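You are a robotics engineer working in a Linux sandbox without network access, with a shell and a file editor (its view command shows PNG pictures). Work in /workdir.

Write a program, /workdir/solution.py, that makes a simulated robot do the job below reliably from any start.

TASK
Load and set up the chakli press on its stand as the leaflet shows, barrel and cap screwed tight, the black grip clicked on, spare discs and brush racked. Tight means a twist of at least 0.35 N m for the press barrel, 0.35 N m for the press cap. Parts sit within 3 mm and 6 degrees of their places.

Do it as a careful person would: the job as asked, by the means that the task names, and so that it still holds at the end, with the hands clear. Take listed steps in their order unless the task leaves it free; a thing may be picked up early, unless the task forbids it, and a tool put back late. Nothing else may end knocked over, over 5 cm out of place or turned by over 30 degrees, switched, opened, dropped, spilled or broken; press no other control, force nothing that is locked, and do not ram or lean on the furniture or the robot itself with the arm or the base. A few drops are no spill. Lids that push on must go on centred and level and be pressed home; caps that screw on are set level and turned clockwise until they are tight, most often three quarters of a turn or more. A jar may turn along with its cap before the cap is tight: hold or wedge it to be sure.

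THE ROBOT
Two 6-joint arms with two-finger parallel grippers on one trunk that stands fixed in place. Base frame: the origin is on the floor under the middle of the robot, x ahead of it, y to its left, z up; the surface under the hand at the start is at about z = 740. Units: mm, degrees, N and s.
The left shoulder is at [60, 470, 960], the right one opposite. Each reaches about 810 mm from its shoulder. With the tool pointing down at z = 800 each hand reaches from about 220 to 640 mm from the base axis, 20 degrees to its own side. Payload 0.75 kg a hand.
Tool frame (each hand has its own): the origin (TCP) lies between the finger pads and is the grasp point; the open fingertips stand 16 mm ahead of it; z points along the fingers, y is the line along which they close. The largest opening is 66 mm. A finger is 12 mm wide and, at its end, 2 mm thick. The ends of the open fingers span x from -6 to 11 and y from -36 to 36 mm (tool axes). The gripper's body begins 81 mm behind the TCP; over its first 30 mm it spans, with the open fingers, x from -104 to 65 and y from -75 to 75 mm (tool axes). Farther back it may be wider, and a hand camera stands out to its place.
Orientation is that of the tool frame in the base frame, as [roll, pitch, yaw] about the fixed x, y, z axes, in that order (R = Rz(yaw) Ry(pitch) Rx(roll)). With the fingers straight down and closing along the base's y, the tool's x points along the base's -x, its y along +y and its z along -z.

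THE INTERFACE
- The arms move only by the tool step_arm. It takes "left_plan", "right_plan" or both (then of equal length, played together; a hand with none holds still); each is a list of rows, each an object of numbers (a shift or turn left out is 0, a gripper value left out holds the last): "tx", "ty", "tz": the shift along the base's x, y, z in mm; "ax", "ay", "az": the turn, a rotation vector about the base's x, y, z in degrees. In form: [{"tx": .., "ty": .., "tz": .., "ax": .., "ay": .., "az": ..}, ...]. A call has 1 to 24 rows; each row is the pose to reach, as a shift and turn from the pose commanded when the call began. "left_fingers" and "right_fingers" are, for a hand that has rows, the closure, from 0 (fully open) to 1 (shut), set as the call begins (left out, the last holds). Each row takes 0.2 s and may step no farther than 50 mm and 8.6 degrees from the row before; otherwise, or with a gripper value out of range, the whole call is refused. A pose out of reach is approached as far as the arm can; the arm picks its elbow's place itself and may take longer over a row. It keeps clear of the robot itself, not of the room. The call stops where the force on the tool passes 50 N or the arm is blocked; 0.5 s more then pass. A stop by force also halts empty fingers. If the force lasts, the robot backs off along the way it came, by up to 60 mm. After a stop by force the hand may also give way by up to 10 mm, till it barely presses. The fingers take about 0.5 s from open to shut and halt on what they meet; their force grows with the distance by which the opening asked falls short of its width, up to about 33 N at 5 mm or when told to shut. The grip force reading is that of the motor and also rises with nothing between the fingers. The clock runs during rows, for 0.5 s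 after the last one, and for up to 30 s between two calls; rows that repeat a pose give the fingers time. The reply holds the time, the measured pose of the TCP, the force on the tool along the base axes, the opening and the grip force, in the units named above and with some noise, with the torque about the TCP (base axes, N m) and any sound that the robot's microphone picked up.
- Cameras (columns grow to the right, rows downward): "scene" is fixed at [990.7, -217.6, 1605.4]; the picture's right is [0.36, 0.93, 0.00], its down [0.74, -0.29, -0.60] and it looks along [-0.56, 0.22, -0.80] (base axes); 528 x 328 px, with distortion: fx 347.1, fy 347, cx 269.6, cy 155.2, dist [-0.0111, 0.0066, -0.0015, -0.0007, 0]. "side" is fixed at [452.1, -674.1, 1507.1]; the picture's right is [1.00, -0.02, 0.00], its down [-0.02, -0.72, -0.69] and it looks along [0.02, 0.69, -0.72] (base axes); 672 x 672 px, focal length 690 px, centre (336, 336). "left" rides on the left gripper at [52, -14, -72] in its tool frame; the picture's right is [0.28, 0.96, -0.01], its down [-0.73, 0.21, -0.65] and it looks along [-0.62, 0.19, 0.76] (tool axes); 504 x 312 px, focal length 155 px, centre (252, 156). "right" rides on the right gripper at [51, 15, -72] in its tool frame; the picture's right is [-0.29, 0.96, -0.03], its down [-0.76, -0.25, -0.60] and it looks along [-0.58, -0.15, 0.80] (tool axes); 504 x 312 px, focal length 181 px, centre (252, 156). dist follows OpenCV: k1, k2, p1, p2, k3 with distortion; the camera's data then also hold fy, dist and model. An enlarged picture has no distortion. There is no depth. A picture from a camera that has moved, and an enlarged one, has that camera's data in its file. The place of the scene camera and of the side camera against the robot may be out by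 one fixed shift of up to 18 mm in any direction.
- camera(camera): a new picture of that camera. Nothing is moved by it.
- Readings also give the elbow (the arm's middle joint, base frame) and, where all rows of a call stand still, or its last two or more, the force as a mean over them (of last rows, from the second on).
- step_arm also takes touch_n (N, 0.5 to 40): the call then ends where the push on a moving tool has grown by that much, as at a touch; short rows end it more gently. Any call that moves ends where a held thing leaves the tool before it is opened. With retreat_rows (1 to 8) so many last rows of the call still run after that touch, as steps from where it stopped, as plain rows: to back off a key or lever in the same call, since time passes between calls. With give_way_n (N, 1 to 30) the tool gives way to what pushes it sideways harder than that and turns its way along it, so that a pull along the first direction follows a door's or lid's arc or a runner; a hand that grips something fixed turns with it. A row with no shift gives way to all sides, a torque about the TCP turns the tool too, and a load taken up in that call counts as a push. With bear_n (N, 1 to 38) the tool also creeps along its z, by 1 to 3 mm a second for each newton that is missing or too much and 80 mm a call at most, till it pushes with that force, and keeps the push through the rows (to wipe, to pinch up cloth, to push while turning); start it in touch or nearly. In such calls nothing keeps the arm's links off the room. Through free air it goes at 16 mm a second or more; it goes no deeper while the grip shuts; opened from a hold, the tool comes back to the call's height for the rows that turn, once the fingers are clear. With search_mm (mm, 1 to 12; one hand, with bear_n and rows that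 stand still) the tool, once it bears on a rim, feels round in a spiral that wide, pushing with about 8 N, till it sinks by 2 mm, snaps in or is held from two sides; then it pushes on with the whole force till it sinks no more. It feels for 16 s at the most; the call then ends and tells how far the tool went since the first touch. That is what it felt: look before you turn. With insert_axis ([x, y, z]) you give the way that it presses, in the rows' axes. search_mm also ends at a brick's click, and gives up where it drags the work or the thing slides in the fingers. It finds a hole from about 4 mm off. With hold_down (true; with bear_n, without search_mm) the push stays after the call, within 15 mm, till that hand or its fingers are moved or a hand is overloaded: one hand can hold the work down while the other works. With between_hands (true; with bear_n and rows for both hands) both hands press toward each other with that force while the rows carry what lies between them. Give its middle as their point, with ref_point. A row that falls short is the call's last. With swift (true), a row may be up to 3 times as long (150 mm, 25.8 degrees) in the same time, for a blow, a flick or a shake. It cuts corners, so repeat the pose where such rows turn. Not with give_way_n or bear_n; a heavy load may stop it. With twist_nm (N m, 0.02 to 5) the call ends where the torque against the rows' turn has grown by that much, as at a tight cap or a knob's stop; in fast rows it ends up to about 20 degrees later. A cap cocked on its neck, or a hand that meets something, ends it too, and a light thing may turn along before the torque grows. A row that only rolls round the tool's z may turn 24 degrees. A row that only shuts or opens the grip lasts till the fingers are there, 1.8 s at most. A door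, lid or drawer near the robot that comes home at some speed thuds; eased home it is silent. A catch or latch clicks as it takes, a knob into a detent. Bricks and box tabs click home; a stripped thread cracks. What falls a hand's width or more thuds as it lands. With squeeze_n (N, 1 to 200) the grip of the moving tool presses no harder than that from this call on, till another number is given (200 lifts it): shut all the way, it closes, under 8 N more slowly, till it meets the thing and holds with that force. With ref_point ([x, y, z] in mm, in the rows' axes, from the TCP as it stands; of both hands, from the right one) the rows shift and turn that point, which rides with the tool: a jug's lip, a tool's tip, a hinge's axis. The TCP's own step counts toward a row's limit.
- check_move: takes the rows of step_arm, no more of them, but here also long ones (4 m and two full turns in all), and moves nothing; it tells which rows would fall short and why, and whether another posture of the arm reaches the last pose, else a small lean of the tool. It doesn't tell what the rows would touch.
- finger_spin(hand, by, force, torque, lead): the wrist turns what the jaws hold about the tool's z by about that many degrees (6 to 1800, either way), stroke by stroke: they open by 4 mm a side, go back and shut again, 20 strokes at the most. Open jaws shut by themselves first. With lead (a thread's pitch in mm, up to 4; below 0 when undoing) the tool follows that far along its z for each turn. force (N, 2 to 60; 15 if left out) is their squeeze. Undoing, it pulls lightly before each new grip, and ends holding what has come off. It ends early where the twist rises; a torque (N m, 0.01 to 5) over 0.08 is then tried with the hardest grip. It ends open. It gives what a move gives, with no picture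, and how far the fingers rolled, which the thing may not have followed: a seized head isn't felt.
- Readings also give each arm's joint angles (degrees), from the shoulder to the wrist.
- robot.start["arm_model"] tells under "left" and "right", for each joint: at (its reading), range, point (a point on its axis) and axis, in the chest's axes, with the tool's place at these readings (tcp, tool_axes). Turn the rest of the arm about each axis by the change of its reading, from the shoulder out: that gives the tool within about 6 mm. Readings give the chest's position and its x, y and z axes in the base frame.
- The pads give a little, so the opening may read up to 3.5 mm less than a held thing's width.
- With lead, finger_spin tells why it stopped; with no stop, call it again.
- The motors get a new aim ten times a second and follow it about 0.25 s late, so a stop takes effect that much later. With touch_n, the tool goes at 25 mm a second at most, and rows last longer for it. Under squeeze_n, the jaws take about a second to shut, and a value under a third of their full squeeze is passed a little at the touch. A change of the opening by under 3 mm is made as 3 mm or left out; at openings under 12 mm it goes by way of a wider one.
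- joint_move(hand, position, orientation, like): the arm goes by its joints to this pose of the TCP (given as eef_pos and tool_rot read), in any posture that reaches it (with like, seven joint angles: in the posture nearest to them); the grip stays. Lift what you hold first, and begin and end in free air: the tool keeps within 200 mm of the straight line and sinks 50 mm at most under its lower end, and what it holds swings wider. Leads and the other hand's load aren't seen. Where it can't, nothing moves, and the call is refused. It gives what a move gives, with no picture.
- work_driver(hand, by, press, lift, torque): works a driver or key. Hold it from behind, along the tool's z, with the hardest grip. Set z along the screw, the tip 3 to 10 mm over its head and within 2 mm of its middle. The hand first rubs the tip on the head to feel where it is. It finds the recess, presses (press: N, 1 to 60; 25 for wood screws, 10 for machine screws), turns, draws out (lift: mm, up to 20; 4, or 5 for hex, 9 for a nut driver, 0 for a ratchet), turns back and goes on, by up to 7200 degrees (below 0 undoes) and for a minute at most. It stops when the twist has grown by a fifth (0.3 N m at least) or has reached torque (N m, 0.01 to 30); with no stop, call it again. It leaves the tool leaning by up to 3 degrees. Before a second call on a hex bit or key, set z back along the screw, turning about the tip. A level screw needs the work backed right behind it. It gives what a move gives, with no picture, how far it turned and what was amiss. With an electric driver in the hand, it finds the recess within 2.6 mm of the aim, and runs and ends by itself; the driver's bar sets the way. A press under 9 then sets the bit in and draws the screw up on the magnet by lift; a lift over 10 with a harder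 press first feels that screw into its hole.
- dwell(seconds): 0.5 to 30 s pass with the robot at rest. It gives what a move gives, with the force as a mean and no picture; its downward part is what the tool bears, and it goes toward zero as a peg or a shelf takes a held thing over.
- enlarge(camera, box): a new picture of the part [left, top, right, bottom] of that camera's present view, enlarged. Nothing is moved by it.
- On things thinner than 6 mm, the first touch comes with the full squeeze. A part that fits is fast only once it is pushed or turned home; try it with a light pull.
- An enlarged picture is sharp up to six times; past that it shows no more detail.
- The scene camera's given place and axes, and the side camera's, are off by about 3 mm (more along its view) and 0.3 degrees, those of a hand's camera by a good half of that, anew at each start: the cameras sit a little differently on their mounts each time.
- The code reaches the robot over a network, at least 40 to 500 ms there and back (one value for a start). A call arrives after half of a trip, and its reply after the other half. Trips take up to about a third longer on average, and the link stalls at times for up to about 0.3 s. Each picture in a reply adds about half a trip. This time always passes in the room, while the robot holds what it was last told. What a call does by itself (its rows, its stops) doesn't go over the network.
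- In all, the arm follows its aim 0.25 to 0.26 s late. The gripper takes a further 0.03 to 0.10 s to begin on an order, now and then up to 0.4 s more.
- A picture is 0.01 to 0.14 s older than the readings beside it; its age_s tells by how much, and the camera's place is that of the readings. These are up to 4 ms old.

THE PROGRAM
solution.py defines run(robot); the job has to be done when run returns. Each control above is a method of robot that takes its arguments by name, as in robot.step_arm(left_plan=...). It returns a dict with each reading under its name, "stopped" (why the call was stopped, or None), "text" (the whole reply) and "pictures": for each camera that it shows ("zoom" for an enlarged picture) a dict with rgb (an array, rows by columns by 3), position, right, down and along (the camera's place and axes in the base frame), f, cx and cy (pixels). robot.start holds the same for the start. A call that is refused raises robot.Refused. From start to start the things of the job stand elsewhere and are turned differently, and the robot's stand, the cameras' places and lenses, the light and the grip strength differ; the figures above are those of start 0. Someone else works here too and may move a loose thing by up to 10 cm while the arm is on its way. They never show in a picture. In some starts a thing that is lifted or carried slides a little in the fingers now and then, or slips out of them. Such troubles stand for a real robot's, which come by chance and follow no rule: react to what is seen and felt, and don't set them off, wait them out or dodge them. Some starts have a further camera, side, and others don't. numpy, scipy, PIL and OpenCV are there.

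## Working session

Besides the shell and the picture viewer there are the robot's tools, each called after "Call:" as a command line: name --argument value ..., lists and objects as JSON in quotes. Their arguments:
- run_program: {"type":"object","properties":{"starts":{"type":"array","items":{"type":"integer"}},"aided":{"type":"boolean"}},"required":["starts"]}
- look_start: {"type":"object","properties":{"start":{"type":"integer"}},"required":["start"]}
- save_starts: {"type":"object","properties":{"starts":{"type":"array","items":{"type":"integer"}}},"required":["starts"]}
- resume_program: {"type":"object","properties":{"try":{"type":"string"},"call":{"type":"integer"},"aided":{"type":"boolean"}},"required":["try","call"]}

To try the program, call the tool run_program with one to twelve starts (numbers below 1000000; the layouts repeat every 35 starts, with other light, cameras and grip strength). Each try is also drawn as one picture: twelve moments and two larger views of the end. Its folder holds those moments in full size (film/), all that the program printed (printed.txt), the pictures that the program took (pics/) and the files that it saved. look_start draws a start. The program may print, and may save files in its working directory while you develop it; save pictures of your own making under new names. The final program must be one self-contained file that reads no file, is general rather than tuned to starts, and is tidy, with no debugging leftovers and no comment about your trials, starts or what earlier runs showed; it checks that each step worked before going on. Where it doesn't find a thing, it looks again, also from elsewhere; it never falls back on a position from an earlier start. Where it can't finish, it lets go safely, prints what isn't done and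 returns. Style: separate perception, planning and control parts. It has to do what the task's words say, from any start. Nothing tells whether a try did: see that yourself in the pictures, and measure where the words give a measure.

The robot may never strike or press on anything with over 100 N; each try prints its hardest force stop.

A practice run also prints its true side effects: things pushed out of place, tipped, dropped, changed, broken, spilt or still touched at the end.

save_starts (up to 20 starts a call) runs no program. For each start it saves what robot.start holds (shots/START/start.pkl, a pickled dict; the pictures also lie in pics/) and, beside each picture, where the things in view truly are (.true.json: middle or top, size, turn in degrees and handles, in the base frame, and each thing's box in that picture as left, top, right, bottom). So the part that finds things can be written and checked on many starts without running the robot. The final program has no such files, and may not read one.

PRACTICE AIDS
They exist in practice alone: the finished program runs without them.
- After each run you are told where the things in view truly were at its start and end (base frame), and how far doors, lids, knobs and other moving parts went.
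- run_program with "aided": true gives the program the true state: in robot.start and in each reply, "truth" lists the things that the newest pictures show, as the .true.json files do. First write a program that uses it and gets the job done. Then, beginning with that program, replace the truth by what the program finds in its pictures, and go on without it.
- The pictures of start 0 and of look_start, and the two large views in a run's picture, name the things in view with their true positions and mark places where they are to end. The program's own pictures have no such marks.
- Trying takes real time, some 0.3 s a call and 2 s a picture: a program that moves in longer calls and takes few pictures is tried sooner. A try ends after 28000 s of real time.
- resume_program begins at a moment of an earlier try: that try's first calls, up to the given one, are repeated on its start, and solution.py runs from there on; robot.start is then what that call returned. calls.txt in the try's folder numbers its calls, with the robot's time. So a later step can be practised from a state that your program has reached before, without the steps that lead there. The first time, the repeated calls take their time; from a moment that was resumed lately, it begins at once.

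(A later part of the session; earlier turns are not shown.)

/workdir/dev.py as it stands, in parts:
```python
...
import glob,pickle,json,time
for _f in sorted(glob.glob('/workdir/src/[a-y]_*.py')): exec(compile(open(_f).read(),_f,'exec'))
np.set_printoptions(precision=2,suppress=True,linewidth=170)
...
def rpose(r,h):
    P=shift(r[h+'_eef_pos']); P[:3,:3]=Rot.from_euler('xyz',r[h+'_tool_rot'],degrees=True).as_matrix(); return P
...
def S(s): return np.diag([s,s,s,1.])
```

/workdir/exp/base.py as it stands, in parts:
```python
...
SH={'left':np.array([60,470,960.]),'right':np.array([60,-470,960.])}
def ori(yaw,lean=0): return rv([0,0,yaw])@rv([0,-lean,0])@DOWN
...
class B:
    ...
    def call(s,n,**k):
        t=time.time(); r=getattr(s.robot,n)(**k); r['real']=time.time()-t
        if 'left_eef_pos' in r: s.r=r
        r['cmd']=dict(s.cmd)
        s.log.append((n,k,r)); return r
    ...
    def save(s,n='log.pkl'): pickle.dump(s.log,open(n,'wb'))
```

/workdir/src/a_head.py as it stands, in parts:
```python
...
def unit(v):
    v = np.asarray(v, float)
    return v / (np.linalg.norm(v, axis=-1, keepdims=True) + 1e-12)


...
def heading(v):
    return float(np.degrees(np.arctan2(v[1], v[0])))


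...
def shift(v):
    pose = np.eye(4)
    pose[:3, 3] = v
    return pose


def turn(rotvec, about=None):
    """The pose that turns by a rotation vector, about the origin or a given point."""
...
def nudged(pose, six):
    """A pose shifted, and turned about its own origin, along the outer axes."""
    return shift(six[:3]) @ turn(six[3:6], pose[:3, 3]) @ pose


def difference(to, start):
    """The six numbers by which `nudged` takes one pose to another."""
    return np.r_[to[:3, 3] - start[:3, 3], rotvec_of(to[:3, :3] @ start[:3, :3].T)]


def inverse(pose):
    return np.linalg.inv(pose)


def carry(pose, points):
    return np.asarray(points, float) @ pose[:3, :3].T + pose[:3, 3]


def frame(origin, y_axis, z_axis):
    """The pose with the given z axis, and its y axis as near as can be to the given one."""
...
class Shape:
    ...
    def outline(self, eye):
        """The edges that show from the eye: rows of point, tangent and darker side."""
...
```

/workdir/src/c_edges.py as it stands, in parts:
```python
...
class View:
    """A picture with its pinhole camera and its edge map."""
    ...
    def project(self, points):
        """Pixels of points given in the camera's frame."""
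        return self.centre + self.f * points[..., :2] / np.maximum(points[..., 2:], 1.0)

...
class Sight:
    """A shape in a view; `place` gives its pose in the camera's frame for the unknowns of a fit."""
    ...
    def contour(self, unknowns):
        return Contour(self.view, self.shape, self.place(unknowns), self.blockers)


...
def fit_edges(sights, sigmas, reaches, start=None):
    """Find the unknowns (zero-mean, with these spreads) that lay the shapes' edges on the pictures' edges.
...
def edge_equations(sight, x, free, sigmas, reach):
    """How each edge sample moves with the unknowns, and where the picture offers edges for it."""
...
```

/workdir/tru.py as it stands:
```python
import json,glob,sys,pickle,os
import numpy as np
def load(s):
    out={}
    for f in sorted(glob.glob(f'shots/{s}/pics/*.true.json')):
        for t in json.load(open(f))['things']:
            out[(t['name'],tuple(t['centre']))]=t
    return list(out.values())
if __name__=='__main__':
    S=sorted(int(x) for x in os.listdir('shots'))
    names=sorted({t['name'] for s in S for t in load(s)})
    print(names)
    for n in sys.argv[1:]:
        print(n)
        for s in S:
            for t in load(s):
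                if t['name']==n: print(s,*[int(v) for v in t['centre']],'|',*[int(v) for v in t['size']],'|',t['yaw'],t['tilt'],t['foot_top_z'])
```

```bash
cd /workdir; cat > exp/geo.py <<'E'
import sys; sys.path.insert(0,'/workdir')
from dev import *
from scipy.spatial import cKDTree
def refine(make,g,obs,rounds=(2,1.5,1,1),sig=(10,10,10,5,5,5),gs=2):
    g=np.array(g,float); gi=g.copy(); gs=np.ones(len(g))*gs
    for reach in rounds:
        sh=make(g); pert=[make(g+0.02*e) for e in np.eye(len(g))]
        H=np.diag(gs**-2.); b=H@(gi-g); sc=[]
        for o in obs:
            v,P=o[:2]
            sight=Sight(v,sh,lambda x:nudged(P,x))
            f=fit_edges([sight],sig,[reach,reach]); o[1]=P=nudged(P,f.unknowns); sc.append(f.score)
            c=sight.contour(np.zeros(6))
            e=edge_equations(sight,np.zeros(6),np.arange(6),np.array(sig,float),reach)
            if not e: continue
            J,off,bel,wide,nar=e
            G=[]
            for p in pert:
                q=p.outline(inverse(P)[:3,3])[:,:3]; d,i=cKDTree(q).query(c.points)
                G.append(((v.project(carry(P,q[i]))-c.pixels)*c.normals).sum(1)/.02*(d<.2))
            J=np.c_[np.array(G).T,J]; s=max(1,reach*c.px_per_mm/3)
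            w=bel*np.exp(-.5*(off/s)**2); w/=(w.sum(1,keepdims=True)+.25)*s*s
            A=J.T@(J*w.sum(1)[:,None]); r=J.T@(w*off).sum(1); n=len(g)
            A[n:,n:]+=np.diag(np.array(sig,float)**-2)
            K=A[:n,n:]@np.linalg.inv(A[n:,n:]); H+=A[:n,:n]-K@A[n:,:n]; b+=r[:n]-K@r[n:]
        g+=np.linalg.solve(H,b)
    print(g,np.mean(sc).round(3))
    return g
E
cat > exp/f2.py <<'E'
from geo import *
from f1 import stand,g0,names
D=pickle.load(open('exp/standfits.pkl','rb'))
obs=[[View(d[2]),d[5]] for d in D]
print(names)
g=refine(stand,g0,obs,(3,3,2,2,1.5,1,1))
g2=refine(stand,g,[o for o,d in zip(obs,D) if d[1]=='side'],(1,1))
D=[(*d[:5],o[1],d[6]) for d,o in zip(D,obs)]
pickle.dump(D,open('exp/standfits2.pkl','wb'))
for d,o in zip(D,obs):
    if d[1] in('left','right'):
        P=d[4]; s=np.linalg.norm(P[:3,0]); Tr=rpose(d[3],d[1])
        true=P@inverse(o[1])@inverse(o[0].pose)@Tr
        print(d[0][-2:],d[1][0],difference(true,Tr),np.delete(d[3][d[1]+'_joint angles'],2).round().astype(int))
E
python3 exp/f2.py | awk 'NR<4 || /^(29|t3)/'
```

```text
['top', 'sx', 'pitch', 'sw', 'y0', 'y1', 'hx', 'hy', 'hr', 'hd', 'kx', 'ky', 'kr', 'kh', 'kb']
[ 23.23   0.06  28.01   1.77  23.71  68.21   0.04 -29.98  29.58   6.49  80.12 -51.98   9.41  19.69   5.31] 0.768
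[ 23.28   0.09  28.01   1.74  24.1   68.02  -0.05 -30.01  29.58   6.76  80.05 -52.02   9.47  19.67   5.45] 0.912
t3 r [ 1.59  5.12 -2.97 -1.95 -3.94 -2.63] [54 46 48  0 86  4]
t3 r [ 1.45  5.06 -2.68 -1.84 -3.89 -2.12] [54 48 54  0 78  4]
t3 r [ 1.83  5.57 -2.77 -1.83 -3.7  -1.83] [54 50 57  0 73  4]
t3 r [ 0.67  5.99 -3.24 -1.74 -3.62 -1.71] [ 54  51  56   1  74 -56]
t3 r [-0.4   5.59 -3.25 -1.72 -3.56 -1.77] [  54   52   54    0   76 -116]
t3 r [ 1.95  5.54 -3.09 -1.96 -3.7  -1.77] [54 52 56  0 73  4]
t3 r [ 1.74  4.2  -2.78 -1.94 -3.66 -1.61] [54 52 57  0 73 64]
t3 r [ 0.42  3.44 -2.73 -1.78 -3.58 -1.78] [ 54  52  55  -1  75 124]
t3 r [ 2.11  5.32 -3.03 -1.94 -3.72 -1.77] [54 52 57  0 73  4]
t3 r [-3.07  8.88 -1.43 -0.45 -1.92 -0.33] [55 37 88 -4 31  8]
t3 r [-8.53 11.84 -1.09  0.57 -0.43  1.01] [ 56  28 110 -43   6  48]
t3 r [-8.6  11.65 -1.03  0.47 -0.49  1.09] [ 56  28 110 -38   5  42]
t3 r [ 0.25 11.34  4.63  1.51 -4.51  0.29] [ 69  46  74 -41  73 114]
t3 r [ 2.51  9.73  2.29  0.47 -4.17 -0.33] [ 66  32  88 -28  63  62]
t3 r [ 1.17  8.48  2.62  1.03 -4.45 -0.76] [ 72  41  71 -26  73  63]
t3 r [ 2.5   9.49  2.6   0.02 -4.2  -0.38] [ 57  34  86 -28  61  54]
t3 r [ 2.53  9.5   2.63  0.02 -4.18 -0.38] [ 57  34  86 -28  61  54]
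t3 l [-4.78 -2.22  5.1  -3.79  2.22  0.01] [ 56  60  19   1 101   6]
t3 l [-4.49 -1.52  2.97 -3.29  2.65  1.  ] [56 58 35  1 88  6]
t3 l [-4.05 -1.88  2.87 -3.28  2.6   1.32] [56 58 40  1 82  6]
t3 l [-1.97 -2.29  2.61 -3.38  2.74  1.33] [56 58 40  0 81 66]
t3 l [-0.36 -0.59  1.91 -3.47  2.94  1.35] [ 56  59  39  -1  83 126]
t3 l [-4.13 -1.86  3.11 -3.24  2.63  1.43] [56 59 40  1 82  6]
t3 l [-4.56  0.53  2.64 -3.32  2.67  1.16] [ 56  61  35   1  86 -54]
t3 l [-3.15  2.19  2.3  -3.51  2.61  1.21] [  56   62   33    0   88 -113]
t3 l [-3.95 -1.92  2.89 -3.31  2.68  1.47] [56 61 38  1 83  6]
t3 l [ 0.37  1.68  3.37 -2.78  2.03  2.81] [57 42 79 -3 36  9]
t3 l [ 2.36  5.52  1.95 -1.95  2.34  3.59] [ 59  29 108 -69   6  76]
t3 l [-2.58  1.66 -1.31 -2.33  2.73  2.5 ] [ 64  36  85 -24  48  68]
t3 l [ 1.04  0.46  5.33 -3.07  1.4   3.27] [ 52  34  87  22  44 -52]
t3 l [-5.47 -2.93  2.11 -2.98  2.51  2.19] [58 35 76  1 71  7]
t3 l [-4.8  -1.94  2.57 -3.    3.05  1.6 ] [64 45 58  2 80 14]
t3 l [-4.93 -2.89  1.75 -3.49  2.03  2.05] [49 40 69  1 74 -1]
t3 l [-4.89 -2.87  1.77 -3.49  2.04  2.04] [49 40 69  1 74 -1]
29 r [ 0.02 -3.5   3.12  0.86  1.23 -2.48] [ 54  61  16   0 103   6]
29 r [-0.15 -2.05  3.52  0.62  1.2  -2.74] [54 58 35  0 88  6]
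29 r [-0.19 -2.17  3.39  0.72  1.28 -2.8 ] [54 58 40  0 82  6]
29 r [ 0.03 -1.75  3.54  0.67  1.42 -2.82] [ 54  59  39   1  84 -55]
29 r [ 0.64 -1.34  3.78  0.52  1.61 -2.8 ] [  54   60   35    1   86 -115]
29 r [-0.04 -1.81  3.63  0.69  1.31 -2.81] [54 59 40  0 82  5]
29 r [-0.35 -1.24  3.47  0.42  1.17 -2.84] [54 59 40 -1 82 66]
29 r [-0.38 -0.67  3.42  0.25  1.3  -2.86] [ 55  60  37  -1  85 126]
29 r [-0.26 -1.7   3.59  0.61  1.24 -2.84] [54 59 40  0 82  6]
29 r [ 0.12 -3.4   1.84  1.2   1.8  -3.  ] [55 41 80 -4 36  9]
29 r [ 2.16 -4.62  1.6   1.35  1.53 -3.38] [ 57  28 108 -64   5  71]
29 r [ 2.33 -4.81  1.27  1.38  1.62 -3.27] [ 57  28 108 -59   5  64]
29 r [-1.99 -1.9   0.85  1.42  0.32 -2.99] [ 70  49  66 -43  78 114]
29 r [-1.57 -1.97  1.97  1.03  0.73 -3.19] [ 67  34  84 -30  65  64]
29 r [-0.98 -1.46  2.31  1.01  0.91 -3.08] [ 73  43  66 -28  75  65]
29 r [-2.43 -2.48  1.78  1.11  0.71 -3.26] [ 57  35  82 -30  61  56]
29 r [-2.38 -2.47  1.76  1.11  0.71 -3.23] [ 57  35  82 -30  61  56]
29 l [-0.56  3.45 -2.59  0.6   1.72 -3.57] [53 51 36  1 94  3]
29 l [-0.08  3.02 -2.72  0.64  1.84 -3.3 ] [53 52 44  1 85  3]
29 l [ 0.22  2.88 -2.74  0.74  1.84 -3.24] [53 53 48  1 79  2]
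29 l [ 1.23  2.71 -2.77  0.71  2.13 -3.2 ] [53 53 50  0 77 62]
29 l [ 1.96  3.89 -2.57  0.54  2.15 -3.1 ] [ 53  53  49  -1  79 123]
29 l [ 0.06  2.78 -2.63  0.68  1.86 -3.21] [53 53 50  1 77  2]
29 l [-0.69  3.57 -2.4   0.53  1.72 -3.33] [ 52  54  47   1  80 -58]
29 l [-0.45  4.71 -2.41  0.35  1.73 -3.37] [  53   55   46    0   81 -117]
29 l [-0.04  2.82 -2.41  0.64  1.88 -3.17] [52 54 50  1 78  2]
29 l [-2.18  9.44 -3.94  0.31 -0.82 -2.36] [53 38 85  0 34  3]
29 l [ 2.35  9.86 -5.95  1.71 -1.3  -1.39] [ 54  27 110 -25   4  28]
29 l [ 3.39  4.52 -4.48  2.19  1.22 -2.14] [ 59  33  89 -22  46  62]
29 l [ 0.45  1.66 -2.32  0.24  0.59 -3.23] [ 48  33  89  21  46 -55]
29 l [ 0.44  2.57 -2.08  0.51  1.95 -3.1 ] [54 33 78  2 72  3]
29 l [ 0.12  3.41 -2.45  0.79  1.94 -3.24] [61 42 62  2 80 10]
29 l [ 0.64  1.78 -2.23  0.14  2.16 -3.24] [45 40 70  1 77 -4]
29 l [ 0.67  1.76 -2.25  0.13  2.17 -3.24] [45 40 70  1 77 -4]
```

```bash
cd /workdir
cat > exp/f3.py <<'E'
from geo import *
from scipy.optimize import least_squares
D=pickle.load(open('exp/standfits2.pkl','rb'))
K=[0,1,3,4,5,6]
class Ch:
    def __init__(s,st,h):
        m=st['arm_model'][h]; o=np.array([0,0,960.])
        s.at=np.array(m['at'])[K]; s.p=np.array(m['point'])[K]+o; s.a=unit(np.array(m['axis'])[K])
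        ax=np.array(m['tool_axes']); s.T=frame(np.array(m['tcp'])+o,ax[1],ax[2])
    def fk(s,q,jac=False):
        M=np.eye(4); P=[];A=[]
        for p,a,d in zip(s.p,s.a,q-s.at):
            P.append(carry(M,p));A.append(M[:3,:3]@a); M=M@turn(a*d,p)
        T=M@s.T
        if jac:
            P=np.array(P);A=np.array(A); return T,np.r_[np.radians(np.cross(A,T[:3,3]-P)).T,A.T],P,A
        return T
    def q(s,r,h):
        q=np.array(r[h+'_joint angles'])[K]; T,J,_,_=s.fk(q,True)
        return q+np.linalg.lstsq(np.r_[J,np.eye(6)],np.r_[difference(rpose(r,h),T),np.zeros(6)],rcond=None)[0]
    def grav(s,q):
        T,J,P,A=s.fk(q,True); pts=[(P[2],2,1.0),(P[3],3,.5),(P[4],4,.3),(P[5],5,.7)]
        return np.array([sum(m*np.cross(p-P[i],-Z)@A[i] for p,k,m in pts if k>i) for i in range(6)])*9.81e-3
if __name__=='__main__':
 for run in sorted({d[0] for d in D}):
  st=pickle.load(open(f'runs/{run}/log.pkl','rb'))[0][2]
  for h in('right','left'):
    ch=Ch(st,h); O=[]
    for d in D:
        if d[0]==run and d[1]==h and d[6]>.55:
            q=ch.q(d[3],h); Tr=rpose(d[3],h); O.append((q,inverse(Tr)@View(d[2]).pose,d[4],d[5],ch.grav(q),difference(Tr,ch.fk(q))))
    for sg in(1e-4,.3):
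        sig=np.r_[[3]*6,[1.7]*3,[.2]*3,.4,.4,.4,.01,.01,.3,.003,[sg]*6]
        def res(x,show=False):
            R=[]
            for q,M,P,C,g,_ in O:
                T=ch.fk(q+x[:6]+g*x[19:25]); true=nudged(P@S(1+x[18]),x[12:18])@inverse(C); true=nudged(P,x[12:18])@S(1+x[18])@inverse(C)@S(1/(1+x[18]))@inverse(nudged(M,x[6:12]))
                R.append(difference(true,T))
            if show: return np.array(R)
            return np.r_[(np.array(R)/[.3,.3,.3,.1,.1,.1]).ravel(),x/sig]
        x=least_squares(res,np.zeros(25)).x
        print(run[-2:],h[0],x[:6],x[6:12],x[20:24],'res',res(x,1).std(0))
    print('   mount std',np.std([difference(o[1],O[0][1]) for o in O],0),'fk',np.abs([o[5] for o in O]).max(0))
E
python3 exp/f3.py
```

```text
12 r [-0.16  0.01  0.56  0.33 -0.97 -0.38] [ 0.78  0.97  0.33  0.13 -0.26 -0.01] [-0. -0. -0.  0.] res [0.42 0.41 0.3  0.09 0.11 0.08]
12 r [-0.15 -0.33  1.08  0.3  -0.93 -0.34] [ 0.83  0.96  0.98  0.12 -0.25 -0.01] [ 0.03 -0.15  0.02  0.48] res [0.42 0.33 0.3  0.09 0.1  0.08]
   mount std [0.11 0.23 0.11 0.05 0.05 0.07] fk [0.02 0.02 0.01 0.08 0.04 0.03]
12 l [-0.99 -0.17  0.3   2.27  0.35  1.34] [-1.34 -0.15 -0.45  0.07 -0.01 -0.  ] [-0.  0.  0.  0.] res [0.19 0.21 0.19 0.08 0.08 0.04]
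12 l [-0.99 -0.15  0.1   2.27  0.34  1.34] [-1.36 -0.15 -0.33  0.07 -0.01 -0.  ] [-0.    0.06  0.15  0.07] res [0.18 0.21 0.19 0.08 0.08 0.04]
   mount std [0.14 0.14 0.14 0.08 0.05 0.04] fk [0.02 0.02 0.01 0.05 0.03 0.04]
29 r [-0.52  0.1  -0.17  1.29  0.41  1.86] [ 0.75 -0.22 -3.1  -0.13 -0.15  0.02] [ 0.  0. -0. -0.] res [0.33 0.43 0.46 0.12 0.07 0.08]
29 r [-0.54  0.31 -0.69  1.34  0.37  1.83] [ 0.73 -0.25 -3.62 -0.11 -0.12  0.02] [-0.02  0.14 -0.39 -0.27] res [0.31 0.4  0.45 0.11 0.07 0.09]
   mount std [0.15 0.19 0.24 0.05 0.06 0.13] fk [0.01 0.02 0.01 0.04 0.06 0.06]
29 l [-0.66  0.66 -0.3   1.16  1.25 -3.42] [-0.67 -1.14 -3.5  -0.14  0.07  0.03] [-0. -0. -0. -0.] res [0.64 0.95 0.33 0.19 0.22 0.09]
29 l [-0.66  0.27  2.42  1.16  1.49 -3.38] [-0.51 -1.16 -3.13 -0.15  0.08  0.03] [ 0.06 -0.85 -0.39 -0.87] res [0.51 0.8  0.28 0.2  0.23 0.09]
   mount std [0.19 0.16 0.22 0.05 0.06 0.08] fk [0.02 0.03 0.01 0.05 0.05 0.03]
t3 r [ 1.61  0.45 -0.37 -3.99 -0.49  4.34] [-0.95 -0.4  -0.01  0.24 -0.12  0.02] [-0. -0.  0.  0.] res [0.3  0.38 0.17 0.08 0.09 0.06]
t3 r [ 1.63  0.28  0.46 -4.03 -0.39  4.34] [-0.88 -0.38  0.4   0.21 -0.12  0.02] [ 0.02 -0.28  0.16  0.07] res [0.32 0.31 0.16 0.08 0.09 0.07]
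   mount std [0.15 0.13 0.15 0.08 0.06 0.05] fk [0.01 0.02 0.01 0.04 0.04 0.04]
t3 l [-1.22 -0.73  0.55  4.17 -0.98 -0.71] [ 0.15 -2.51  1.95 -0.1  -0.02  0.03] [ 0.  0.  0. -0.] res [0.3  0.42 0.57 0.15 0.11 0.08]
t3 l [-1.23 -0.28 -0.95  4.2  -1.1  -0.76] [ 0.07 -2.53  1.49 -0.11 -0.03  0.03] [-0.05  0.44  0.11  0.03] res [0.31 0.36 0.53 0.16 0.11 0.09]
   mount std [0.11 0.23 0.15 0.08 0.08 0.1 ] fk [0.02 0.03 0.01 0.08 0.07 0.05]
```

```bash
cd /workdir
cat > exp/e3.py <<'E'
K=[0,1,3,4,5,6]
def run(robot):
    b=B(robot); ch={h:Ch(robot.start,h) for h in SH}
    def P4(p,R):
        T=shift(p);T[:3,:3]=R;return T
    for tag,poses in enumerate(({'left':([400,50,900],ori(-50)),'right':([380,-380,900],ori(10))},{'left':([380,380,920],ori(-10,20)),'right':([420,-20,860],ori(50,20))})):
        q={}
        for h in SH:
            p,R=poses[h]
            r=b.call('joint_move',hand=h,position=p,orientation=list(Rot.from_matrix(R).as_euler('xyz',degrees=True)))
            print(r['clock'],round(r['real'],1),r[h+'_eef_pos'],r['text'].split('\n')[-1][:100])
            q[h]=ch[h].q(r,h)
            for i in range(5):
                T,J,_,_=ch[h].fk(q[h],True); q[h]=q[h]+np.linalg.solve(J,difference(P4(p,R),T))
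        def step(d,n=1,hold=2):
            k={}
            for h in SH:
                T0=ch[h].fk(q[h]); rows=[dict(zip(['tx','ty','tz','ax','ay','az'],map(float,difference(ch[h].fk(q[h]+d*(i+1)/n),T0)))) for i in range(n)]
                k[h+'_plan']=rows+rows[-1:]*hold; q[h]=q[h]+d
            r=b.call('step_arm',**k); r['q']=dict(q); r['tag']=tag
        u=np.array([1,-1,1.5,2,2,2.])
        step(0*u)
        step(2*u,4)
        for i in range(10): step(-.2*u)
        for i in range(10): step(.2*u)
        for i in range(4): step(.03*u)
        r=b.call('dwell',seconds=5); r['q']=dict(q); r['tag']=tag
        r=b.call('dwell',seconds=5); r['q']=dict(q); r['tag']=tag
        for n,hold in ((1,0),(1,2),(3,0),(8,0)):
            step(-1.5*u,n,hold); step(1.5*u,n,hold)
    b.save()
E
(cat src/a_head.py exp/base.py; sed -n '/^def rpose/,+1p' dev.py; sed -n '/^class Ch/,/^if __name__/p' exp/f3.py | head -n -1; cat exp/e3.py) > solution.py
```

```text
(no output)
```

Call:
run_program --starts '[4,8]'

```text
start 4: the program ran to its end; ended at 120 s after 76 calls; force stops 0; side effects: none; picture: runs/007_start4/film.png
truly, at the start (base frame, mm): press stand middle [505.0, -22.0, 772.0], turned 87.0 degrees; steel press disc middle [422.0, -311.0, 783.0], turned 87.0 degrees; steel press disc middle [451.0, -312.0, 783.0], turned 87.0 degrees; steel press disc middle [480.0, -313.0, 783.0], turned 87.0 degrees; steel press disc middle [508.0, -315.0, 783.0], turned 87.0 degrees; steel press disc middle [537.0, -316.0, 783.0], turned 87.0 degrees; steel press disc middle [566.0, -317.0, 783.0], turned 87.0 degrees; six sided press ring middle [521.0, 173.0, 770.0], turned 18.0 degrees; brass star disc middle [385.0, -220.0, 771.0], turned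 -110.0 degrees; dough roll middle [586.0, 341.0, 789.0], turned -60.0 degrees; press plunger middle [595.0, 267.0, 803.0], turned 28.0 degrees; steel wing grip middle [341.0, 281.0, 772.0], turned -77.0 degrees; blue disc brush middle [551.0, -249.0, 802.0], turned -115.0 degrees; press barrel middle [523.0, 358.0, 786.0], turned 83.0 degrees; press cap middle [442.0, 208.0, 775.0], turned -128.0 degrees; black palm grip middle [457.0, -215.0, 774.0], turned -139.0 degrees
truly, at the end (base frame, mm): press stand middle [505.0, -22.0, 772.0], turned 87.0 degrees; steel press disc middle [422.0, -311.0, 783.0], turned 87.0 degrees; steel press disc middle [451.0, -312.0, 783.0], turned 87.0 degrees; steel press disc middle [480.0, -313.0, 783.0], turned 87.0 degrees; steel press disc middle [508.0, -315.0, 783.0], turned 87.0 degrees; steel press disc middle [537.0, -316.0, 783.0], turned 87.0 degrees; steel press disc middle [566.0, -317.0, 783.0], turned 87.0 degrees; six sided press ring middle [521.0, 173.0, 770.0], turned 18.0 degrees; brass star disc middle [385.0, -220.0, 771.0], turned -110.0 degrees; dough roll middle [586.0, 341.0, 789.0], turned -60.0 degrees; press plunger middle [595.0, 267.0, 803.0], turned 28.0 degrees; steel wing grip middle [341.0, 281.0, 772.0], turned -77.0 degrees; blue disc brush middle [551.0, -249.0, 802.0], turned -115.0 degrees; press barrel middle [523.0, 358.0, 786.0], turned 83.0 degrees; press cap middle [442.0, 208.0, 775.0], turned -128.0 degrees; black palm grip middle [457.0, -215.0, 774.0], turned -139.0 degrees
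1.5 0.9 [397.7, 50.1, 896.4] chest axes: [[1.0, 0.0, 0.0], [0.0, 1.0, 0.0], [0.0, 0.0, 1.0]]
3.1 1.0 [378.5, -379.2, 892.9] chest axes: [[1.0, 0.0, 0.0], [0.0, 1.0, 0.0], [0.0, 0.0, 1.0]]
61.8 1.5 [378.4, 379.3, 913.5] chest axes: [[1.0, 0.0, 0.0], [0.0, 1.0, 0.0], [0.0, 0.0, 1.0]]
63.5 1.1 [414.2, -23.8, 850.1] chest axes: [[1.0, 0.0, 0.0], [0.0, 1.0, 0.0], [0.0, 0.0, 1.0]]

start 8: the program ran to its end; ended at 131 s after 76 calls; force stops 0; side effects: none; picture: runs/007_start8/film.png
truly, at the start (base frame, mm): press stand middle [430.0, -9.0, 760.0], turned 97.0 degrees; steel press disc middle [486.0, -306.0, 772.0], turned 97.0 degrees; steel press disc middle [517.0, -302.0, 772.0], turned 97.0 degrees; steel press disc middle [548.0, -299.0, 772.0], turned 97.0 degrees; steel press disc middle [579.0, -295.0, 772.0], turned 97.0 degrees; steel press disc middle [610.0, -291.0, 772.0], turned 97.0 degrees; steel press disc middle [640.0, -288.0, 772.0], turned 97.0 degrees; six sided press ring middle [545.0, 168.0, 757.0], turned 145.0 degrees; brass star disc middle [437.0, -213.0, 759.0], turned 95.0 degrees; dough roll middle [358.0, 338.0, 778.0], turned -106.0 degrees; press plunger middle [427.0, 146.0, 793.0], turned -111.0 degrees; steel wing grip middle [377.0, 237.0, 758.0], turned 85.0 degrees; blue disc brush middle [588.0, -190.0, 793.0], turned 14.0 degrees; press barrel middle [511.0, 281.0, 775.0], turned -171.0 degrees; press cap middle [467.0, 197.0, 762.0], turned -59.0 degrees; black palm grip middle [493.0, -195.0, 763.0], turned -41.0 degrees
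truly, at the end (base frame, mm): press stand middle [430.0, -9.0, 760.0], turned 97.0 degrees; steel press disc middle [486.0, -306.0, 772.0], turned 97.0 degrees; steel press disc middle [517.0, -302.0, 772.0], turned 97.0 degrees; steel press disc middle [548.0, -299.0, 772.0], turned 97.0 degrees; steel press disc middle [579.0, -295.0, 772.0], turned 97.0 degrees; steel press disc middle [610.0, -291.0, 772.0], turned 97.0 degrees; steel press disc middle [640.0, -288.0, 772.0], turned 97.0 degrees; six sided press ring middle [545.0, 168.0, 757.0], turned 145.0 degrees; brass star disc middle [437.0, -213.0, 759.0], turned 95.0 degrees; dough roll middle [358.0, 338.0, 778.0], turned -106.0 degrees; press plunger middle [427.0, 146.0, 793.0], turned -111.0 degrees; steel wing grip middle [377.0, 237.0, 758.0], turned 85.0 degrees; blue disc brush middle [588.0, -190.0, 793.0], turned 14.0 degrees; press barrel middle [511.0, 281.0, 775.0], turned -171.0 degrees; press cap middle [467.0, 197.0, 762.0], turned -59.0 degrees; black palm grip middle [493.0, -195.0, 763.0], turned -41.0 degrees
1.6 0.9 [396.1, 53.2, 892.2] chest axes: [[1.0, 0.0, 0.0], [0.0, 1.0, 0.0], [0.0, 0.0, 1.0]]
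3.3 1.0 [379.6, -379.2, 899.6] chest axes: [[1.0, 0.0, 0.0], [0.0, 1.0, 0.0], [0.0, 0.0, 1.0]]
67.2 1.5 [378.0, 379.1, 913.3] chest axes: [[1.0, 0.0001, 0.0], [-0.0001, 1.0, 0.0], [0.0, 0.0, 1.0]]
69.1 1.1 [413.8, -24.4, 850.4] chest axes: [[1.0, 0.0, 0.0], [0.0, 1.0, 0.0], [0.0, 0.0, 1.0]]
```

```bash
cd /workdir; cat > exp/f4.py <<'E'
from f3 import *
for run in ('007_start4','007_start8'):
  L=pickle.load(open(f'runs/{run}/log.pkl','rb'))
  for h in('left','right'):
   for tag in (0,1):
    ch=Ch(L[0][2],h); A=[];B=[]
    for n,k,r in L:
        if r.get('tag')==tag:
            q=ch.q(r,h); T,J,_,_=ch.fk(q,True)
            F=np.array(r.get(h+'_mean force',r[h+'_ft_force'])); tau=np.degrees(J[:3].T@F)/1000+J[3:].T@r[h+'_ft_torque']
            A.append(r['q'][h]-q);B.append(tau)
            if run[-1]=='4' and h=='left' and tag==0: print(n[:2],r['q'][h][0].round(2),A[-1],tau)
    A=np.array(A);B=np.array(B)
    fit=np.array([np.polyfit(A[:28,j],-B[:28,j],1) for j in range(6)])
    print(run[-1],h,tag,'Kp',fit[:,0],'c',fit[:,1]/fit[:,0],'sd',((-B-fit[:,1])/fit[:,0]-A)[:28].std(0))
    print('     f',abs(A[11]-A[21])/2,'g',(A[11]+A[21])/2, 'fast',abs(A[28]-A[29])/2,'n3',abs(A[32]-A[33])/2)
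E
python3 exp/f4.py
```

```text
st 51.01 [-0.22 -0.44  0.02  0.14 -0.26 -0.34] [ 0.03 -1.37 -1.09  0.08 -0.24  0.03]
st 53.01 [ 0.09 -2.27  0.05  0.19  0.19 -0.15] [-0.27 -0.5  -3.24 -0.03 -2.82  0.  ]
st 52.81 [-0.1  -2.09 -0.22 -0.21 -0.27 -0.09] [-0.12  0.25 -1.68  0.03 -1.58 -0.03]
st 52.61 [-0.28 -1.86 -0.55 -0.05 -0.31 -0.45] [-0.    0.88  0.08  0.06 -0.33  0.04]
st 52.41 [-0.13 -1.69 -0.44 -0.34 -0.5  -0.03] [ 0.06  1.43  1.6   0.02  0.73 -0.  ]
st 52.21 [-0.18 -1.51 -0.63 -0.2  -0.41 -0.32] [-0.08  1.21  1.5   0.01  0.81  0.05]
st 52.01 [-0.18 -1.32 -0.7  -0.1  -0.17 -0.14] [0.03 0.7  0.85 0.1  0.42 0.03]
st 51.81 [-0.24 -1.08 -0.6  -0.04 -0.57 -0.44] [-0.01  1.47  2.35  0.02  1.52  0.03]
st 51.61 [-0.29 -0.86 -0.7  -0.03 -0.2  -0.14] [ 0.19  0.98  1.95  0.01  1.38 -0.03]
st 51.41 [-0.17 -0.68 -0.58 -0.16 -0.55 -0.24] [ 0.26  1.18  2.83  0.13  2.09 -0.02]
st 51.21 [-0.14 -0.51 -0.85 -0.19  0.17  0.15] [ 0.11 -0.64 -0.5   0.13 -0.07  0.01]
st 51.01 [ 0.01 -0.5  -0.7  -0.31 -0.19  0.06] [0.1  1.17 2.83 0.12 2.06 0.02]
st 51.21 [ 0.19 -0.71 -0.39  0.14  0.16  0.3 ] [-0.07  0.    0.4   0.03  0.29  0.06]
st 51.41 [ 0.19 -0.87 -0.14  0.22  0.29  0.07] [-0.19 -0.88 -1.49 -0.15 -1.04 -0.02]
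st 51.61 [ 0.14 -1.11  0.07  0.2  -0.28  0.36] [-0.1   0.06  0.39 -0.07  0.27 -0.01]
st 51.81 [ 0.22 -1.29 -0.23  0.21  0.18  0.13] [-0.11 -0.63 -1.68 -0.09 -1.25 -0.06]
st 52.01 [ 0.09 -1.45 -0.18  0.39  0.11  0.17] [-0.09 -0.2  -1.34 -0.07 -1.2   0.  ]
st 52.21 [ 0.22 -1.68 -0.14  0.09  0.3   0.13] [ 0.06 -0.62 -2.52 -0.04 -2.06 -0.02]
st 52.41 [ 0.03 -1.85 -0.16  0.27  0.3   0.19] [-0.25 -0.15 -2.06 -0.12 -1.93 -0.02]
st 52.61 [ 0.18 -2.05  0.04 -0.01  0.03  0.03] [-0.23 -0.27 -2.61 -0.07 -2.32  0.01]
st 52.81 [ 0.11 -2.07 -0.31  0.31  0.3   0.15] [-0.42 -0.44 -3.2  -0.16 -2.72 -0.04]
st 53.01 [ 0.18 -1.94 -0.55  0.13  0.47  0.01] [-0.11 -0.53 -3.29 -0.02 -2.73 -0.02]
st 53.04 [ 0.22 -1.84 -0.65  0.18  0.56  0.03] [-0.14 -0.43 -3.17 -0.03 -2.65 -0.02]
st 53.07 [ 0.25 -1.87 -0.6   0.24  0.62  0.09] [-0.4  -0.53 -3.32 -0.14 -2.76 -0.02]
st 53.1 [ 0.11 -1.87 -0.52  0.29 -0.16 -0.06] [-0.13  1.56  1.14 -0.15  0.13  0.03]
st 53.13 [ 0.14 -1.9  -0.47  0.35 -0.1  -0.  ] [ 0.01  1.79  1.43 -0.14  0.25 -0.02]
dw 53.13 [ 0.13 -1.91 -0.46  0.34 -0.1  -0.01] [-0.12  1.64  1.34 -0.16  0.24  0.01]
dw 53.13 [ 0.13 -1.91 -0.46  0.34 -0.1  -0.01] [ 0.04  1.72  1.38 -0.17  0.25 -0.05]
st 51.63 [-0.07 -0.44 -1.09 -0.16 -0.18 -0.43] [0.05 1.33 2.67 0.01 1.84 0.01]
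st 53.13 [-0.14 -1.79 -0.61  0.22  0.55  0.08] [-0.09 -0.3  -2.89  0.   -2.59  0.01]
st 51.63 [ 0.03 -0.66 -0.22 -0.05 -0.86 -0.3 ] [0.07 1.02 2.68 0.06 2.06 0.01]
st 53.13 [ 0.01 -2.11 -0.    0.16  0.06  0.09] [-0.17 -0.54 -3.   -0.05 -2.55 -0.06]
st 51.63 [-0.15 -0.66 -1.17 -0.1  -0.14 -0.48] [-0.01  1.34  2.42  0.01  1.65  0.03]
st 53.13 [ 0.19 -2.08 -0.04  0.32  0.13  0.18] [ 0.22 -0.03 -2.79  0.05 -2.63 -0.06]
st 51.63 [-0.21 -0.67 -0.68 -0.15 -0.2  -0.31] [-0.43  1.37  2.78 -0.09  1.97 -0.  ]
st 53.13 [ 0.28 -2.11 -0.19  0.04  0.37  0.29] [-0.15 -0.75 -3.37 -0.06 -2.76 -0.03]
4 left 0 Kp [0.5  0.17 3.65 0.37 3.78 0.05] c [ 0.11 -0.41  0.5  -0.    0.16  0.06] sd [0.26 5.5  0.49 0.15 0.24 0.49]
     f [0.08 0.72 0.08 0.22 0.33 0.03] g [ 0.1  -1.22 -0.62 -0.09  0.14  0.04] fast [0.04 0.67 0.24 0.19 0.37 0.26] n3 [0.17 0.71 0.57 0.21 0.13 0.33]
4 left 1 Kp [ 0.15 -0.43  4.13  0.23  2.13  0.08] c [-0.05  0.93  0.46  0.02  0.2   0.06] sd [0.48 0.33 0.11 0.29 0.3  0.51]
     f [0.16 0.38 0.39 0.05 0.18 0.24] g [-0.17 -0.55 -0.49  0.12  0.05 -0.36] fast [0.3  0.54 0.56 0.05 0.23 0.51] n3 [0.09 0.38 0.46 0.2  0.15 0.11]
4 right 0 Kp [ 0.32 -0.4   5.15  0.43  3.27  0.07] c [ 0.13  1.25  0.33 -0.03  0.17  0.15] sd [0.24 0.44 0.13 0.16 0.2  0.5 ]
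     f [0.14 0.47 0.37 0.1  0.24 0.12] g [-0.04 -0.7  -0.38  0.04  0.13  0.08] fast [0.24 0.63 0.54 0.17 0.2  0.48] n3 [0.06 0.57 0.51 0.25 0.26 0.11]
4 right 1 Kp [ 0.32 -0.11  4.21  0.29  4.    0.07] c [ 0.18  4.57  0.43 -0.05  0.18  0.27] sd [0.39 4.78 0.2  0.18 0.28 0.69]
     f [0.04 0.86 0.43 0.27 0.08 0.23] g [-0.03 -1.3  -0.36  0.12 -0.13 -0.1 ] fast [0.   0.74 0.64 0.12 0.14 0.23] n3 [0.03 0.77 0.55 0.19 0.11 0.19]
8 left 0 Kp [ 0.66 -0.26  2.98  0.41  3.32  0.05] c [0.01 2.19 0.7  0.01 0.1  0.02] sd [0.15 1.97 0.54 0.15 0.35 0.31]
     f [0.09 0.69 0.03 0.14 0.37 0.08] g [ 0.06 -1.23 -0.48  0.07  0.2  -0.05] fast [0.05 0.76 0.61 0.28 0.05 0.04] n3 [0.09 0.73 0.28 0.15 0.03 0.16]
8 left 1 Kp [-0.01 -0.16  5.93  0.13  2.47  0.07] c [ 2.98  1.78  0.35 -0.02  0.23  0.33] sd [8.39 0.97 0.12 0.6  0.16 0.47]
     f [0.17 0.37 0.18 0.11 0.26 0.4 ] g [-0.32 -0.5  -0.38  0.1  -0.37 -0.39] fast [0.05 0.3  0.13 0.31 0.54 0.1 ] n3 [0.04 0.4  0.39 0.32 0.24 0.1 ]
8 right 0 Kp [ 0.33 -0.21  4.35  0.36  3.03  0.1 ] c [ 0.16  1.33  0.37  0.01  0.02 -0.01] sd [0.23 1.37 0.25 0.19 0.16 0.27]
     f [0.14 0.5  0.29 0.08 0.34 0.2 ] g [-0.04 -0.87 -0.28  0.05 -0.04 -0.15] fast [0.23 0.49 0.38 0.2  0.31 0.4 ] n3 [0.02 0.76 0.65 0.2  0.11 0.04]
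8 right 1 Kp [0.49 0.18 3.83 0.18 3.45 0.06] c [ 0.04 -0.6   0.54 -0.02  0.15  0.07] sd [0.23 2.52 0.26 0.36 0.29 0.66]
     f [0.29 0.95 0.58 0.16 0.02 0.34] g [ 0.06 -1.23 -0.47 -0.05 -0.08  0.02] fast [0.05 0.74 0.44 0.22 0.23 0.17] n3 [0.08 0.75 0.4  0.29 0.26 0.18]
```

```bash
cd /workdir
python3 - <<'E'
s=open('exp/e3.py').read()
a=s.index('        def step(')
s=s[:a]+'''        rng=np.random.default_rng(1)
        q0=dict(q)
        def play(name,ds,cart):
            k={}; off=np.r_[rng.normal(size=2)*1.0,0,0,0,0]
            for h in SH:
                T0=ch[h].fk(q[h]); _,J,_,_=ch[h].fk(q0[h],True)
                qs=[q0[h]+np.linalg.solve(J,off)+(np.linalg.solve(J,np.r_[d,0,0,0]) if cart else d) for d in ds]
                k[h+'_plan']=[dict(zip(['tx','ty','tz','ax','ay','az'],map(float,difference(ch[h].fk(x),T0)))) for x in qs]; q[h]=qs[-1]
            r=b.call('step_arm',**k); r['q']=dict(q); r['tag']=tag; r['name']=name
        f=np.array([.25,.8,-.55,.3,.6,.45])
        S={'null':([0*Z],1),'z1':([25*Z]*2+[0*Z],1),'z3':([25*Z]*2+[16*Z,8*Z,0*Z],1),'z8':([25*Z]*2+[3*i*Z for i in range(7,-1,-1)],1),
           'j1':([4*f]*2+[0*f],0),'j3':([6*f]*2+[4*f,2*f,0*f],0),'jdec':([6*f]*2+[3*f,1.5*f,.7*f,.3*f,0*f],0),
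           'd8':([f*a*(-1)**i for i,a in enumerate(np.linspace(2.5,0,8))],0),
           'd16':([f*a*(-1)**i for i,a in enumerate(np.linspace(2.5,0,16))],0),
           'd12':([f*a*(-1)**i for i,a in enumerate(np.linspace(1.8,.6,11))]+[0*f],0),
           'dw':([f*[1,0,0,1,1,1]*a*(-1)**i for i,a in enumerate(np.linspace(1.8,.6,11))]+[0*f],0),
           'dd':([f*a*(-1)**(i//2) for i,a in enumerate(np.linspace(1.8,.2,16))]+[0*f],0)}
        for n,(ds,c) in S.items():
            for i in range(7): play(n,ds,c)
        break
    b.save()
'''
open('exp/e4.py','w').write(s)
E
(cat src/a_head.py exp/base.py; sed -n '/^def rpose/,+1p' dev.py; sed -n '/^class Ch/,/^if __name__/p' exp/f3.py | head -n -1; cat exp/e4.py) > solution.py
cat > exp/f5.py <<'E'
from f3 import *
import collections
R=collections.defaultdict(list);Q=collections.defaultdict(list)
for run in glob.glob('runs/'+sys.argv[1]+'*'):
  L=pickle.load(open(f'{run}/log.pkl','rb'))
  for h in('left','right'):
    ch=Ch(L[0][2],h); A=collections.defaultdict(list);M=[];Fs=[]
    for n,k,r in L:
        if 'name' in r:
            q=ch.q(r,h); T,J,_,_=ch.fk(q,True); e=difference(T,ch.fk(r['q'][h]))[:3]
            e=turn(-Z*heading(T[:3,3]-ch.p[0]))[:3,:3]@e
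            A[r['name']].append(np.r_[e,r['q'][h]-q])
            Js=np.r_[np.degrees(J[:3])/1000,J[3:]]; G=-np.linalg.inv(Js.T)[:3]
            M.append(np.c_[G*(r['q'][h]-q),np.eye(3)]);Fs.append(r[h+'_ft_force'])
    M=np.vstack(M);Fs=np.concatenate(Fs);x=np.linalg.lstsq(M,Fs,rcond=1e-3)[0];print('Kp',x,(M@x-Fs).reshape(-1,3).std(0))
    for n,a in A.items(): R[n].append(np.std(a,0,ddof=1));Q[n].append(np.mean(a,0))
for n in R: print(n.ljust(5),np.sqrt(np.mean(np.square(R[n]),0)),np.array(Q[n])[:,:3].round(1).tolist())
E
```

```text
(no output)
```

Call:
run_program --starts '[4,8]' --aided true

```text
start 4: the program ran to its end; ended at 199 s after 86 calls; force stops 0; side effects: none; picture: runs/008_start4/film.png
truly, at the start (base frame, mm): press stand middle [505.0, -22.0, 772.0], turned 87.0 degrees; steel press disc middle [422.0, -311.0, 783.0], turned 87.0 degrees; steel press disc middle [451.0, -312.0, 783.0], turned 87.0 degrees; steel press disc middle [480.0, -313.0, 783.0], turned 87.0 degrees; steel press disc middle [508.0, -315.0, 783.0], turned 87.0 degrees; steel press disc middle [537.0, -316.0, 783.0], turned 87.0 degrees; steel press disc middle [566.0, -317.0, 783.0], turned 87.0 degrees; six sided press ring middle [521.0, 173.0, 770.0], turned 18.0 degrees; brass star disc middle [385.0, -220.0, 771.0], turned -110.0 degrees; dough roll middle [586.0, 341.0, 789.0], turned -60.0 degrees; press plunger middle [595.0, 267.0, 803.0], turned 28.0 degrees; steel wing grip middle [341.0, 281.0, 772.0], turned -77.0 degrees; blue disc brush middle [551.0, -249.0, 802.0], turned -115.0 degrees; press barrel middle [523.0, 358.0, 786.0], turned 83.0 degrees; press cap middle [442.0, 208.0, 775.0], turned -128.0 degrees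; black palm grip middle [457.0, -215.0, 774.0], turned -139.0 degrees
truly, at the end (base frame, mm): press stand middle [505.0, -22.0, 772.0], turned 87.0 degrees; steel press disc middle [422.0, -311.0, 783.0], turned 87.0 degrees; steel press disc middle [451.0, -312.0, 783.0], turned 87.0 degrees; steel press disc middle [480.0, -313.0, 783.0], turned 87.0 degrees; steel press disc middle [508.0, -315.0, 783.0], turned 87.0 degrees; steel press disc middle [537.0, -316.0, 783.0], turned 87.0 degrees; steel press disc middle [566.0, -317.0, 783.0], turned 87.0 degrees; six sided press ring middle [521.0, 173.0, 770.0], turned 18.0 degrees; brass star disc middle [385.0, -220.0, 771.0], turned -110.0 degrees; dough roll middle [586.0, 341.0, 789.0], turned -60.0 degrees; press plunger middle [595.0, 267.0, 803.0], turned 28.0 degrees; steel wing grip middle [341.0, 281.0, 772.0], turned -77.0 degrees; blue disc brush middle [551.0, -249.0, 802.0], turned -115.0 degrees; press barrel middle [523.0, 358.0, 786.0], turned 83.0 degrees; press cap middle [442.0, 208.0, 775.0], turned -128.0 degrees; black palm grip middle [457.0, -215.0, 774.0], turned -139.0 degrees
1.5 0.9 [398.2, 50.5, 896.2] chest axes: [[1.0, 0.0, 0.0], [0.0, 1.0, 0.0], [0.0, 0.0, 1.0]]
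3.1 0.9 [378.2, -379.4, 892.8] chest axes: [[1.0, 0.0, 0.0], [0.0, 1.0, 0.0], [0.0, 0.0, 1.0]]

start 8: the program ran to its end; ended at 210 s after 86 calls; force stops 0; side effects: none; picture: runs/008_start8/film.png
truly, at the start (base frame, mm): press stand middle [430.0, -9.0, 760.0], turned 97.0 degrees; steel press disc middle [486.0, -306.0, 772.0], turned 97.0 degrees; steel press disc middle [517.0, -302.0, 772.0], turned 97.0 degrees; steel press disc middle [548.0, -299.0, 772.0], turned 97.0 degrees; steel press disc middle [579.0, -295.0, 772.0], turned 97.0 degrees; steel press disc middle [610.0, -291.0, 772.0], turned 97.0 degrees; steel press disc middle [640.0, -288.0, 772.0], turned 97.0 degrees; six sided press ring middle [545.0, 168.0, 757.0], turned 145.0 degrees; brass star disc middle [437.0, -213.0, 759.0], turned 95.0 degrees; dough roll middle [358.0, 338.0, 778.0], turned -106.0 degrees; press plunger middle [427.0, 146.0, 793.0], turned -111.0 degrees; steel wing grip middle [377.0, 237.0, 758.0], turned 85.0 degrees; blue disc brush middle [588.0, -190.0, 793.0], turned 14.0 degrees; press barrel middle [511.0, 281.0, 775.0], turned -171.0 degrees; press cap middle [467.0, 197.0, 762.0], turned -59.0 degrees; black palm grip middle [493.0, -195.0, 763.0], turned -41.0 degrees
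truly, at the end (base frame, mm): press stand middle [430.0, -9.0, 760.0], turned 97.0 degrees; steel press disc middle [486.0, -306.0, 772.0], turned 97.0 degrees; steel press disc middle [517.0, -302.0, 772.0], turned 97.0 degrees; steel press disc middle [548.0, -299.0, 772.0], turned 97.0 degrees; steel press disc middle [579.0, -295.0, 772.0], turned 97.0 degrees; steel press disc middle [610.0, -291.0, 772.0], turned 97.0 degrees; steel press disc middle [640.0, -288.0, 772.0], turned 97.0 degrees; six sided press ring middle [545.0, 168.0, 757.0], turned 145.0 degrees; brass star disc middle [437.0, -213.0, 759.0], turned 95.0 degrees; dough roll middle [358.0, 338.0, 778.0], turned -106.0 degrees; press plunger middle [427.0, 146.0, 793.0], turned -111.0 degrees; steel wing grip middle [377.0, 237.0, 758.0], turned 85.0 degrees; blue disc brush middle [588.0, -190.0, 793.0], turned 14.0 degrees; press barrel middle [511.0, 281.0, 775.0], turned -171.0 degrees; press cap middle [467.0, 197.0, 762.0], turned -59.0 degrees; black palm grip middle [493.0, -195.0, 763.0], turned -41.0 degrees
1.6 0.9 [396.1, 53.5, 892.4] chest axes: [[1.0, 0.0, 0.0], [0.0, 1.0, 0.0], [0.0, 0.0, 1.0]]
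3.3 0.9 [379.0, -379.0, 899.4] chest axes: [[1.0, 0.0, 0.0], [0.0, 1.0, 0.0], [0.0, 0.0, 1.0]]
```

```bash
cd /workdir; python3 exp/f5.py 008
```

```text
Kp [ 0.25  1.34  0.67 -0.   -1.54 -0.16 -1.4   1.64  2.35] [2.76 3.35 1.44]
Kp [ 0.58  1.85  1.03 -1.17  0.55 -0.27 -1.57 -0.38  2.7 ] [1.95 0.75 0.92]
Kp [ 0.71  1.11  1.52 -1.23 -2.68 -0.55  0.83 -0.96  3.61] [2.74 3.4  1.75]
Kp [ 0.5   1.44  1.56  9.59 -0.07 -0.21  0.43  0.1   2.38] [1.44 0.59 0.72]
null  [0.72 0.73 0.52 0.1  0.15 0.23 0.01 0.1  0.1 ] [[-3.7, 0.0, -8.7], [-0.8, 0.4, -1.6], [-2.2, -1.0, -6.8], [-1.9, -0.1, -6.8]]
z1    [1.11 0.7  1.82 0.09 0.16 0.39 0.01 0.21 0.09] [[-0.5, -0.0, -7.0], [1.1, 0.8, -0.7], [-2.4, -0.4, -6.9], [-0.7, 0.4, -0.4]]
z3    [0.7  0.86 1.92 0.11 0.22 0.21 0.01 0.16 0.1 ] [[-1.7, 1.0, -6.6], [-0.3, 0.2, -1.2], [-1.6, 0.2, -5.3], [-0.6, 0.5, -0.4]]
z8    [0.53 0.5  1.16 0.07 0.11 0.19 0.02 0.12 0.06] [[-1.7, 0.1, -5.5], [-0.5, 0.3, -0.5], [-1.3, -0.1, -5.1], [-0.7, 0.1, -0.6]]
j1    [0.67 0.85 0.68 0.13 0.19 0.35 0.12 0.27 0.18] [[-3.4, -1.8, -20.7], [-2.2, 1.7, -7.0], [-3.6, -0.7, -20.6], [-1.9, 1.1, -7.0]]
j3    [0.72 0.75 0.62 0.1  0.22 0.39 0.07 0.27 0.14] [[-2.7, -1.4, -21.0], [-2.0, 1.1, -7.6], [-2.9, -2.2, -20.7], [-1.6, 1.4, -7.2]]
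jdec  [0.39 0.64 0.48 0.07 0.13 0.22 0.09 0.18 0.15] [[-3.3, -1.8, -21.0], [-2.3, 0.7, -7.8], [-3.1, -2.1, -21.1], [-1.8, 0.9, -7.4]]
d8    [0.8  0.65 1.26 0.08 0.13 0.21 0.08 0.17 0.1 ] [[-3.5, -0.8, -15.6], [-2.6, 0.1, -5.7], [-3.8, -0.4, -16.3], [-3.1, 0.5, -5.7]]
d16   [0.64 0.46 1.74 0.07 0.21 0.18 0.05 0.15 0.13] [[-2.7, -0.7, -14.5], [-3.8, 0.3, -6.0], [-4.0, -0.4, -15.9], [-3.4, 0.2, -5.9]]
d12   [0.71 0.43 1.15 0.07 0.12 0.19 0.07 0.19 0.09] [[-3.9, -0.9, -15.2], [-2.7, 0.5, -6.5], [-3.7, -0.3, -14.6], [-3.5, 0.1, -6.1]]
dw    [0.77 0.45 2.07 0.08 0.2  0.17 0.07 0.13 0.12] [[-3.7, -0.3, -15.4], [-3.0, -0.0, -6.0], [-3.5, -0.8, -15.8], [-3.6, 0.1, -6.0]]
dd    [0.69 0.55 1.39 0.09 0.11 0.15 0.1  0.17 0.15] [[-2.8, -0.2, -13.7], [-3.3, -0.0, -6.4], [-3.0, -0.2, -14.4], [-3.7, -0.3, -6.3]]
```

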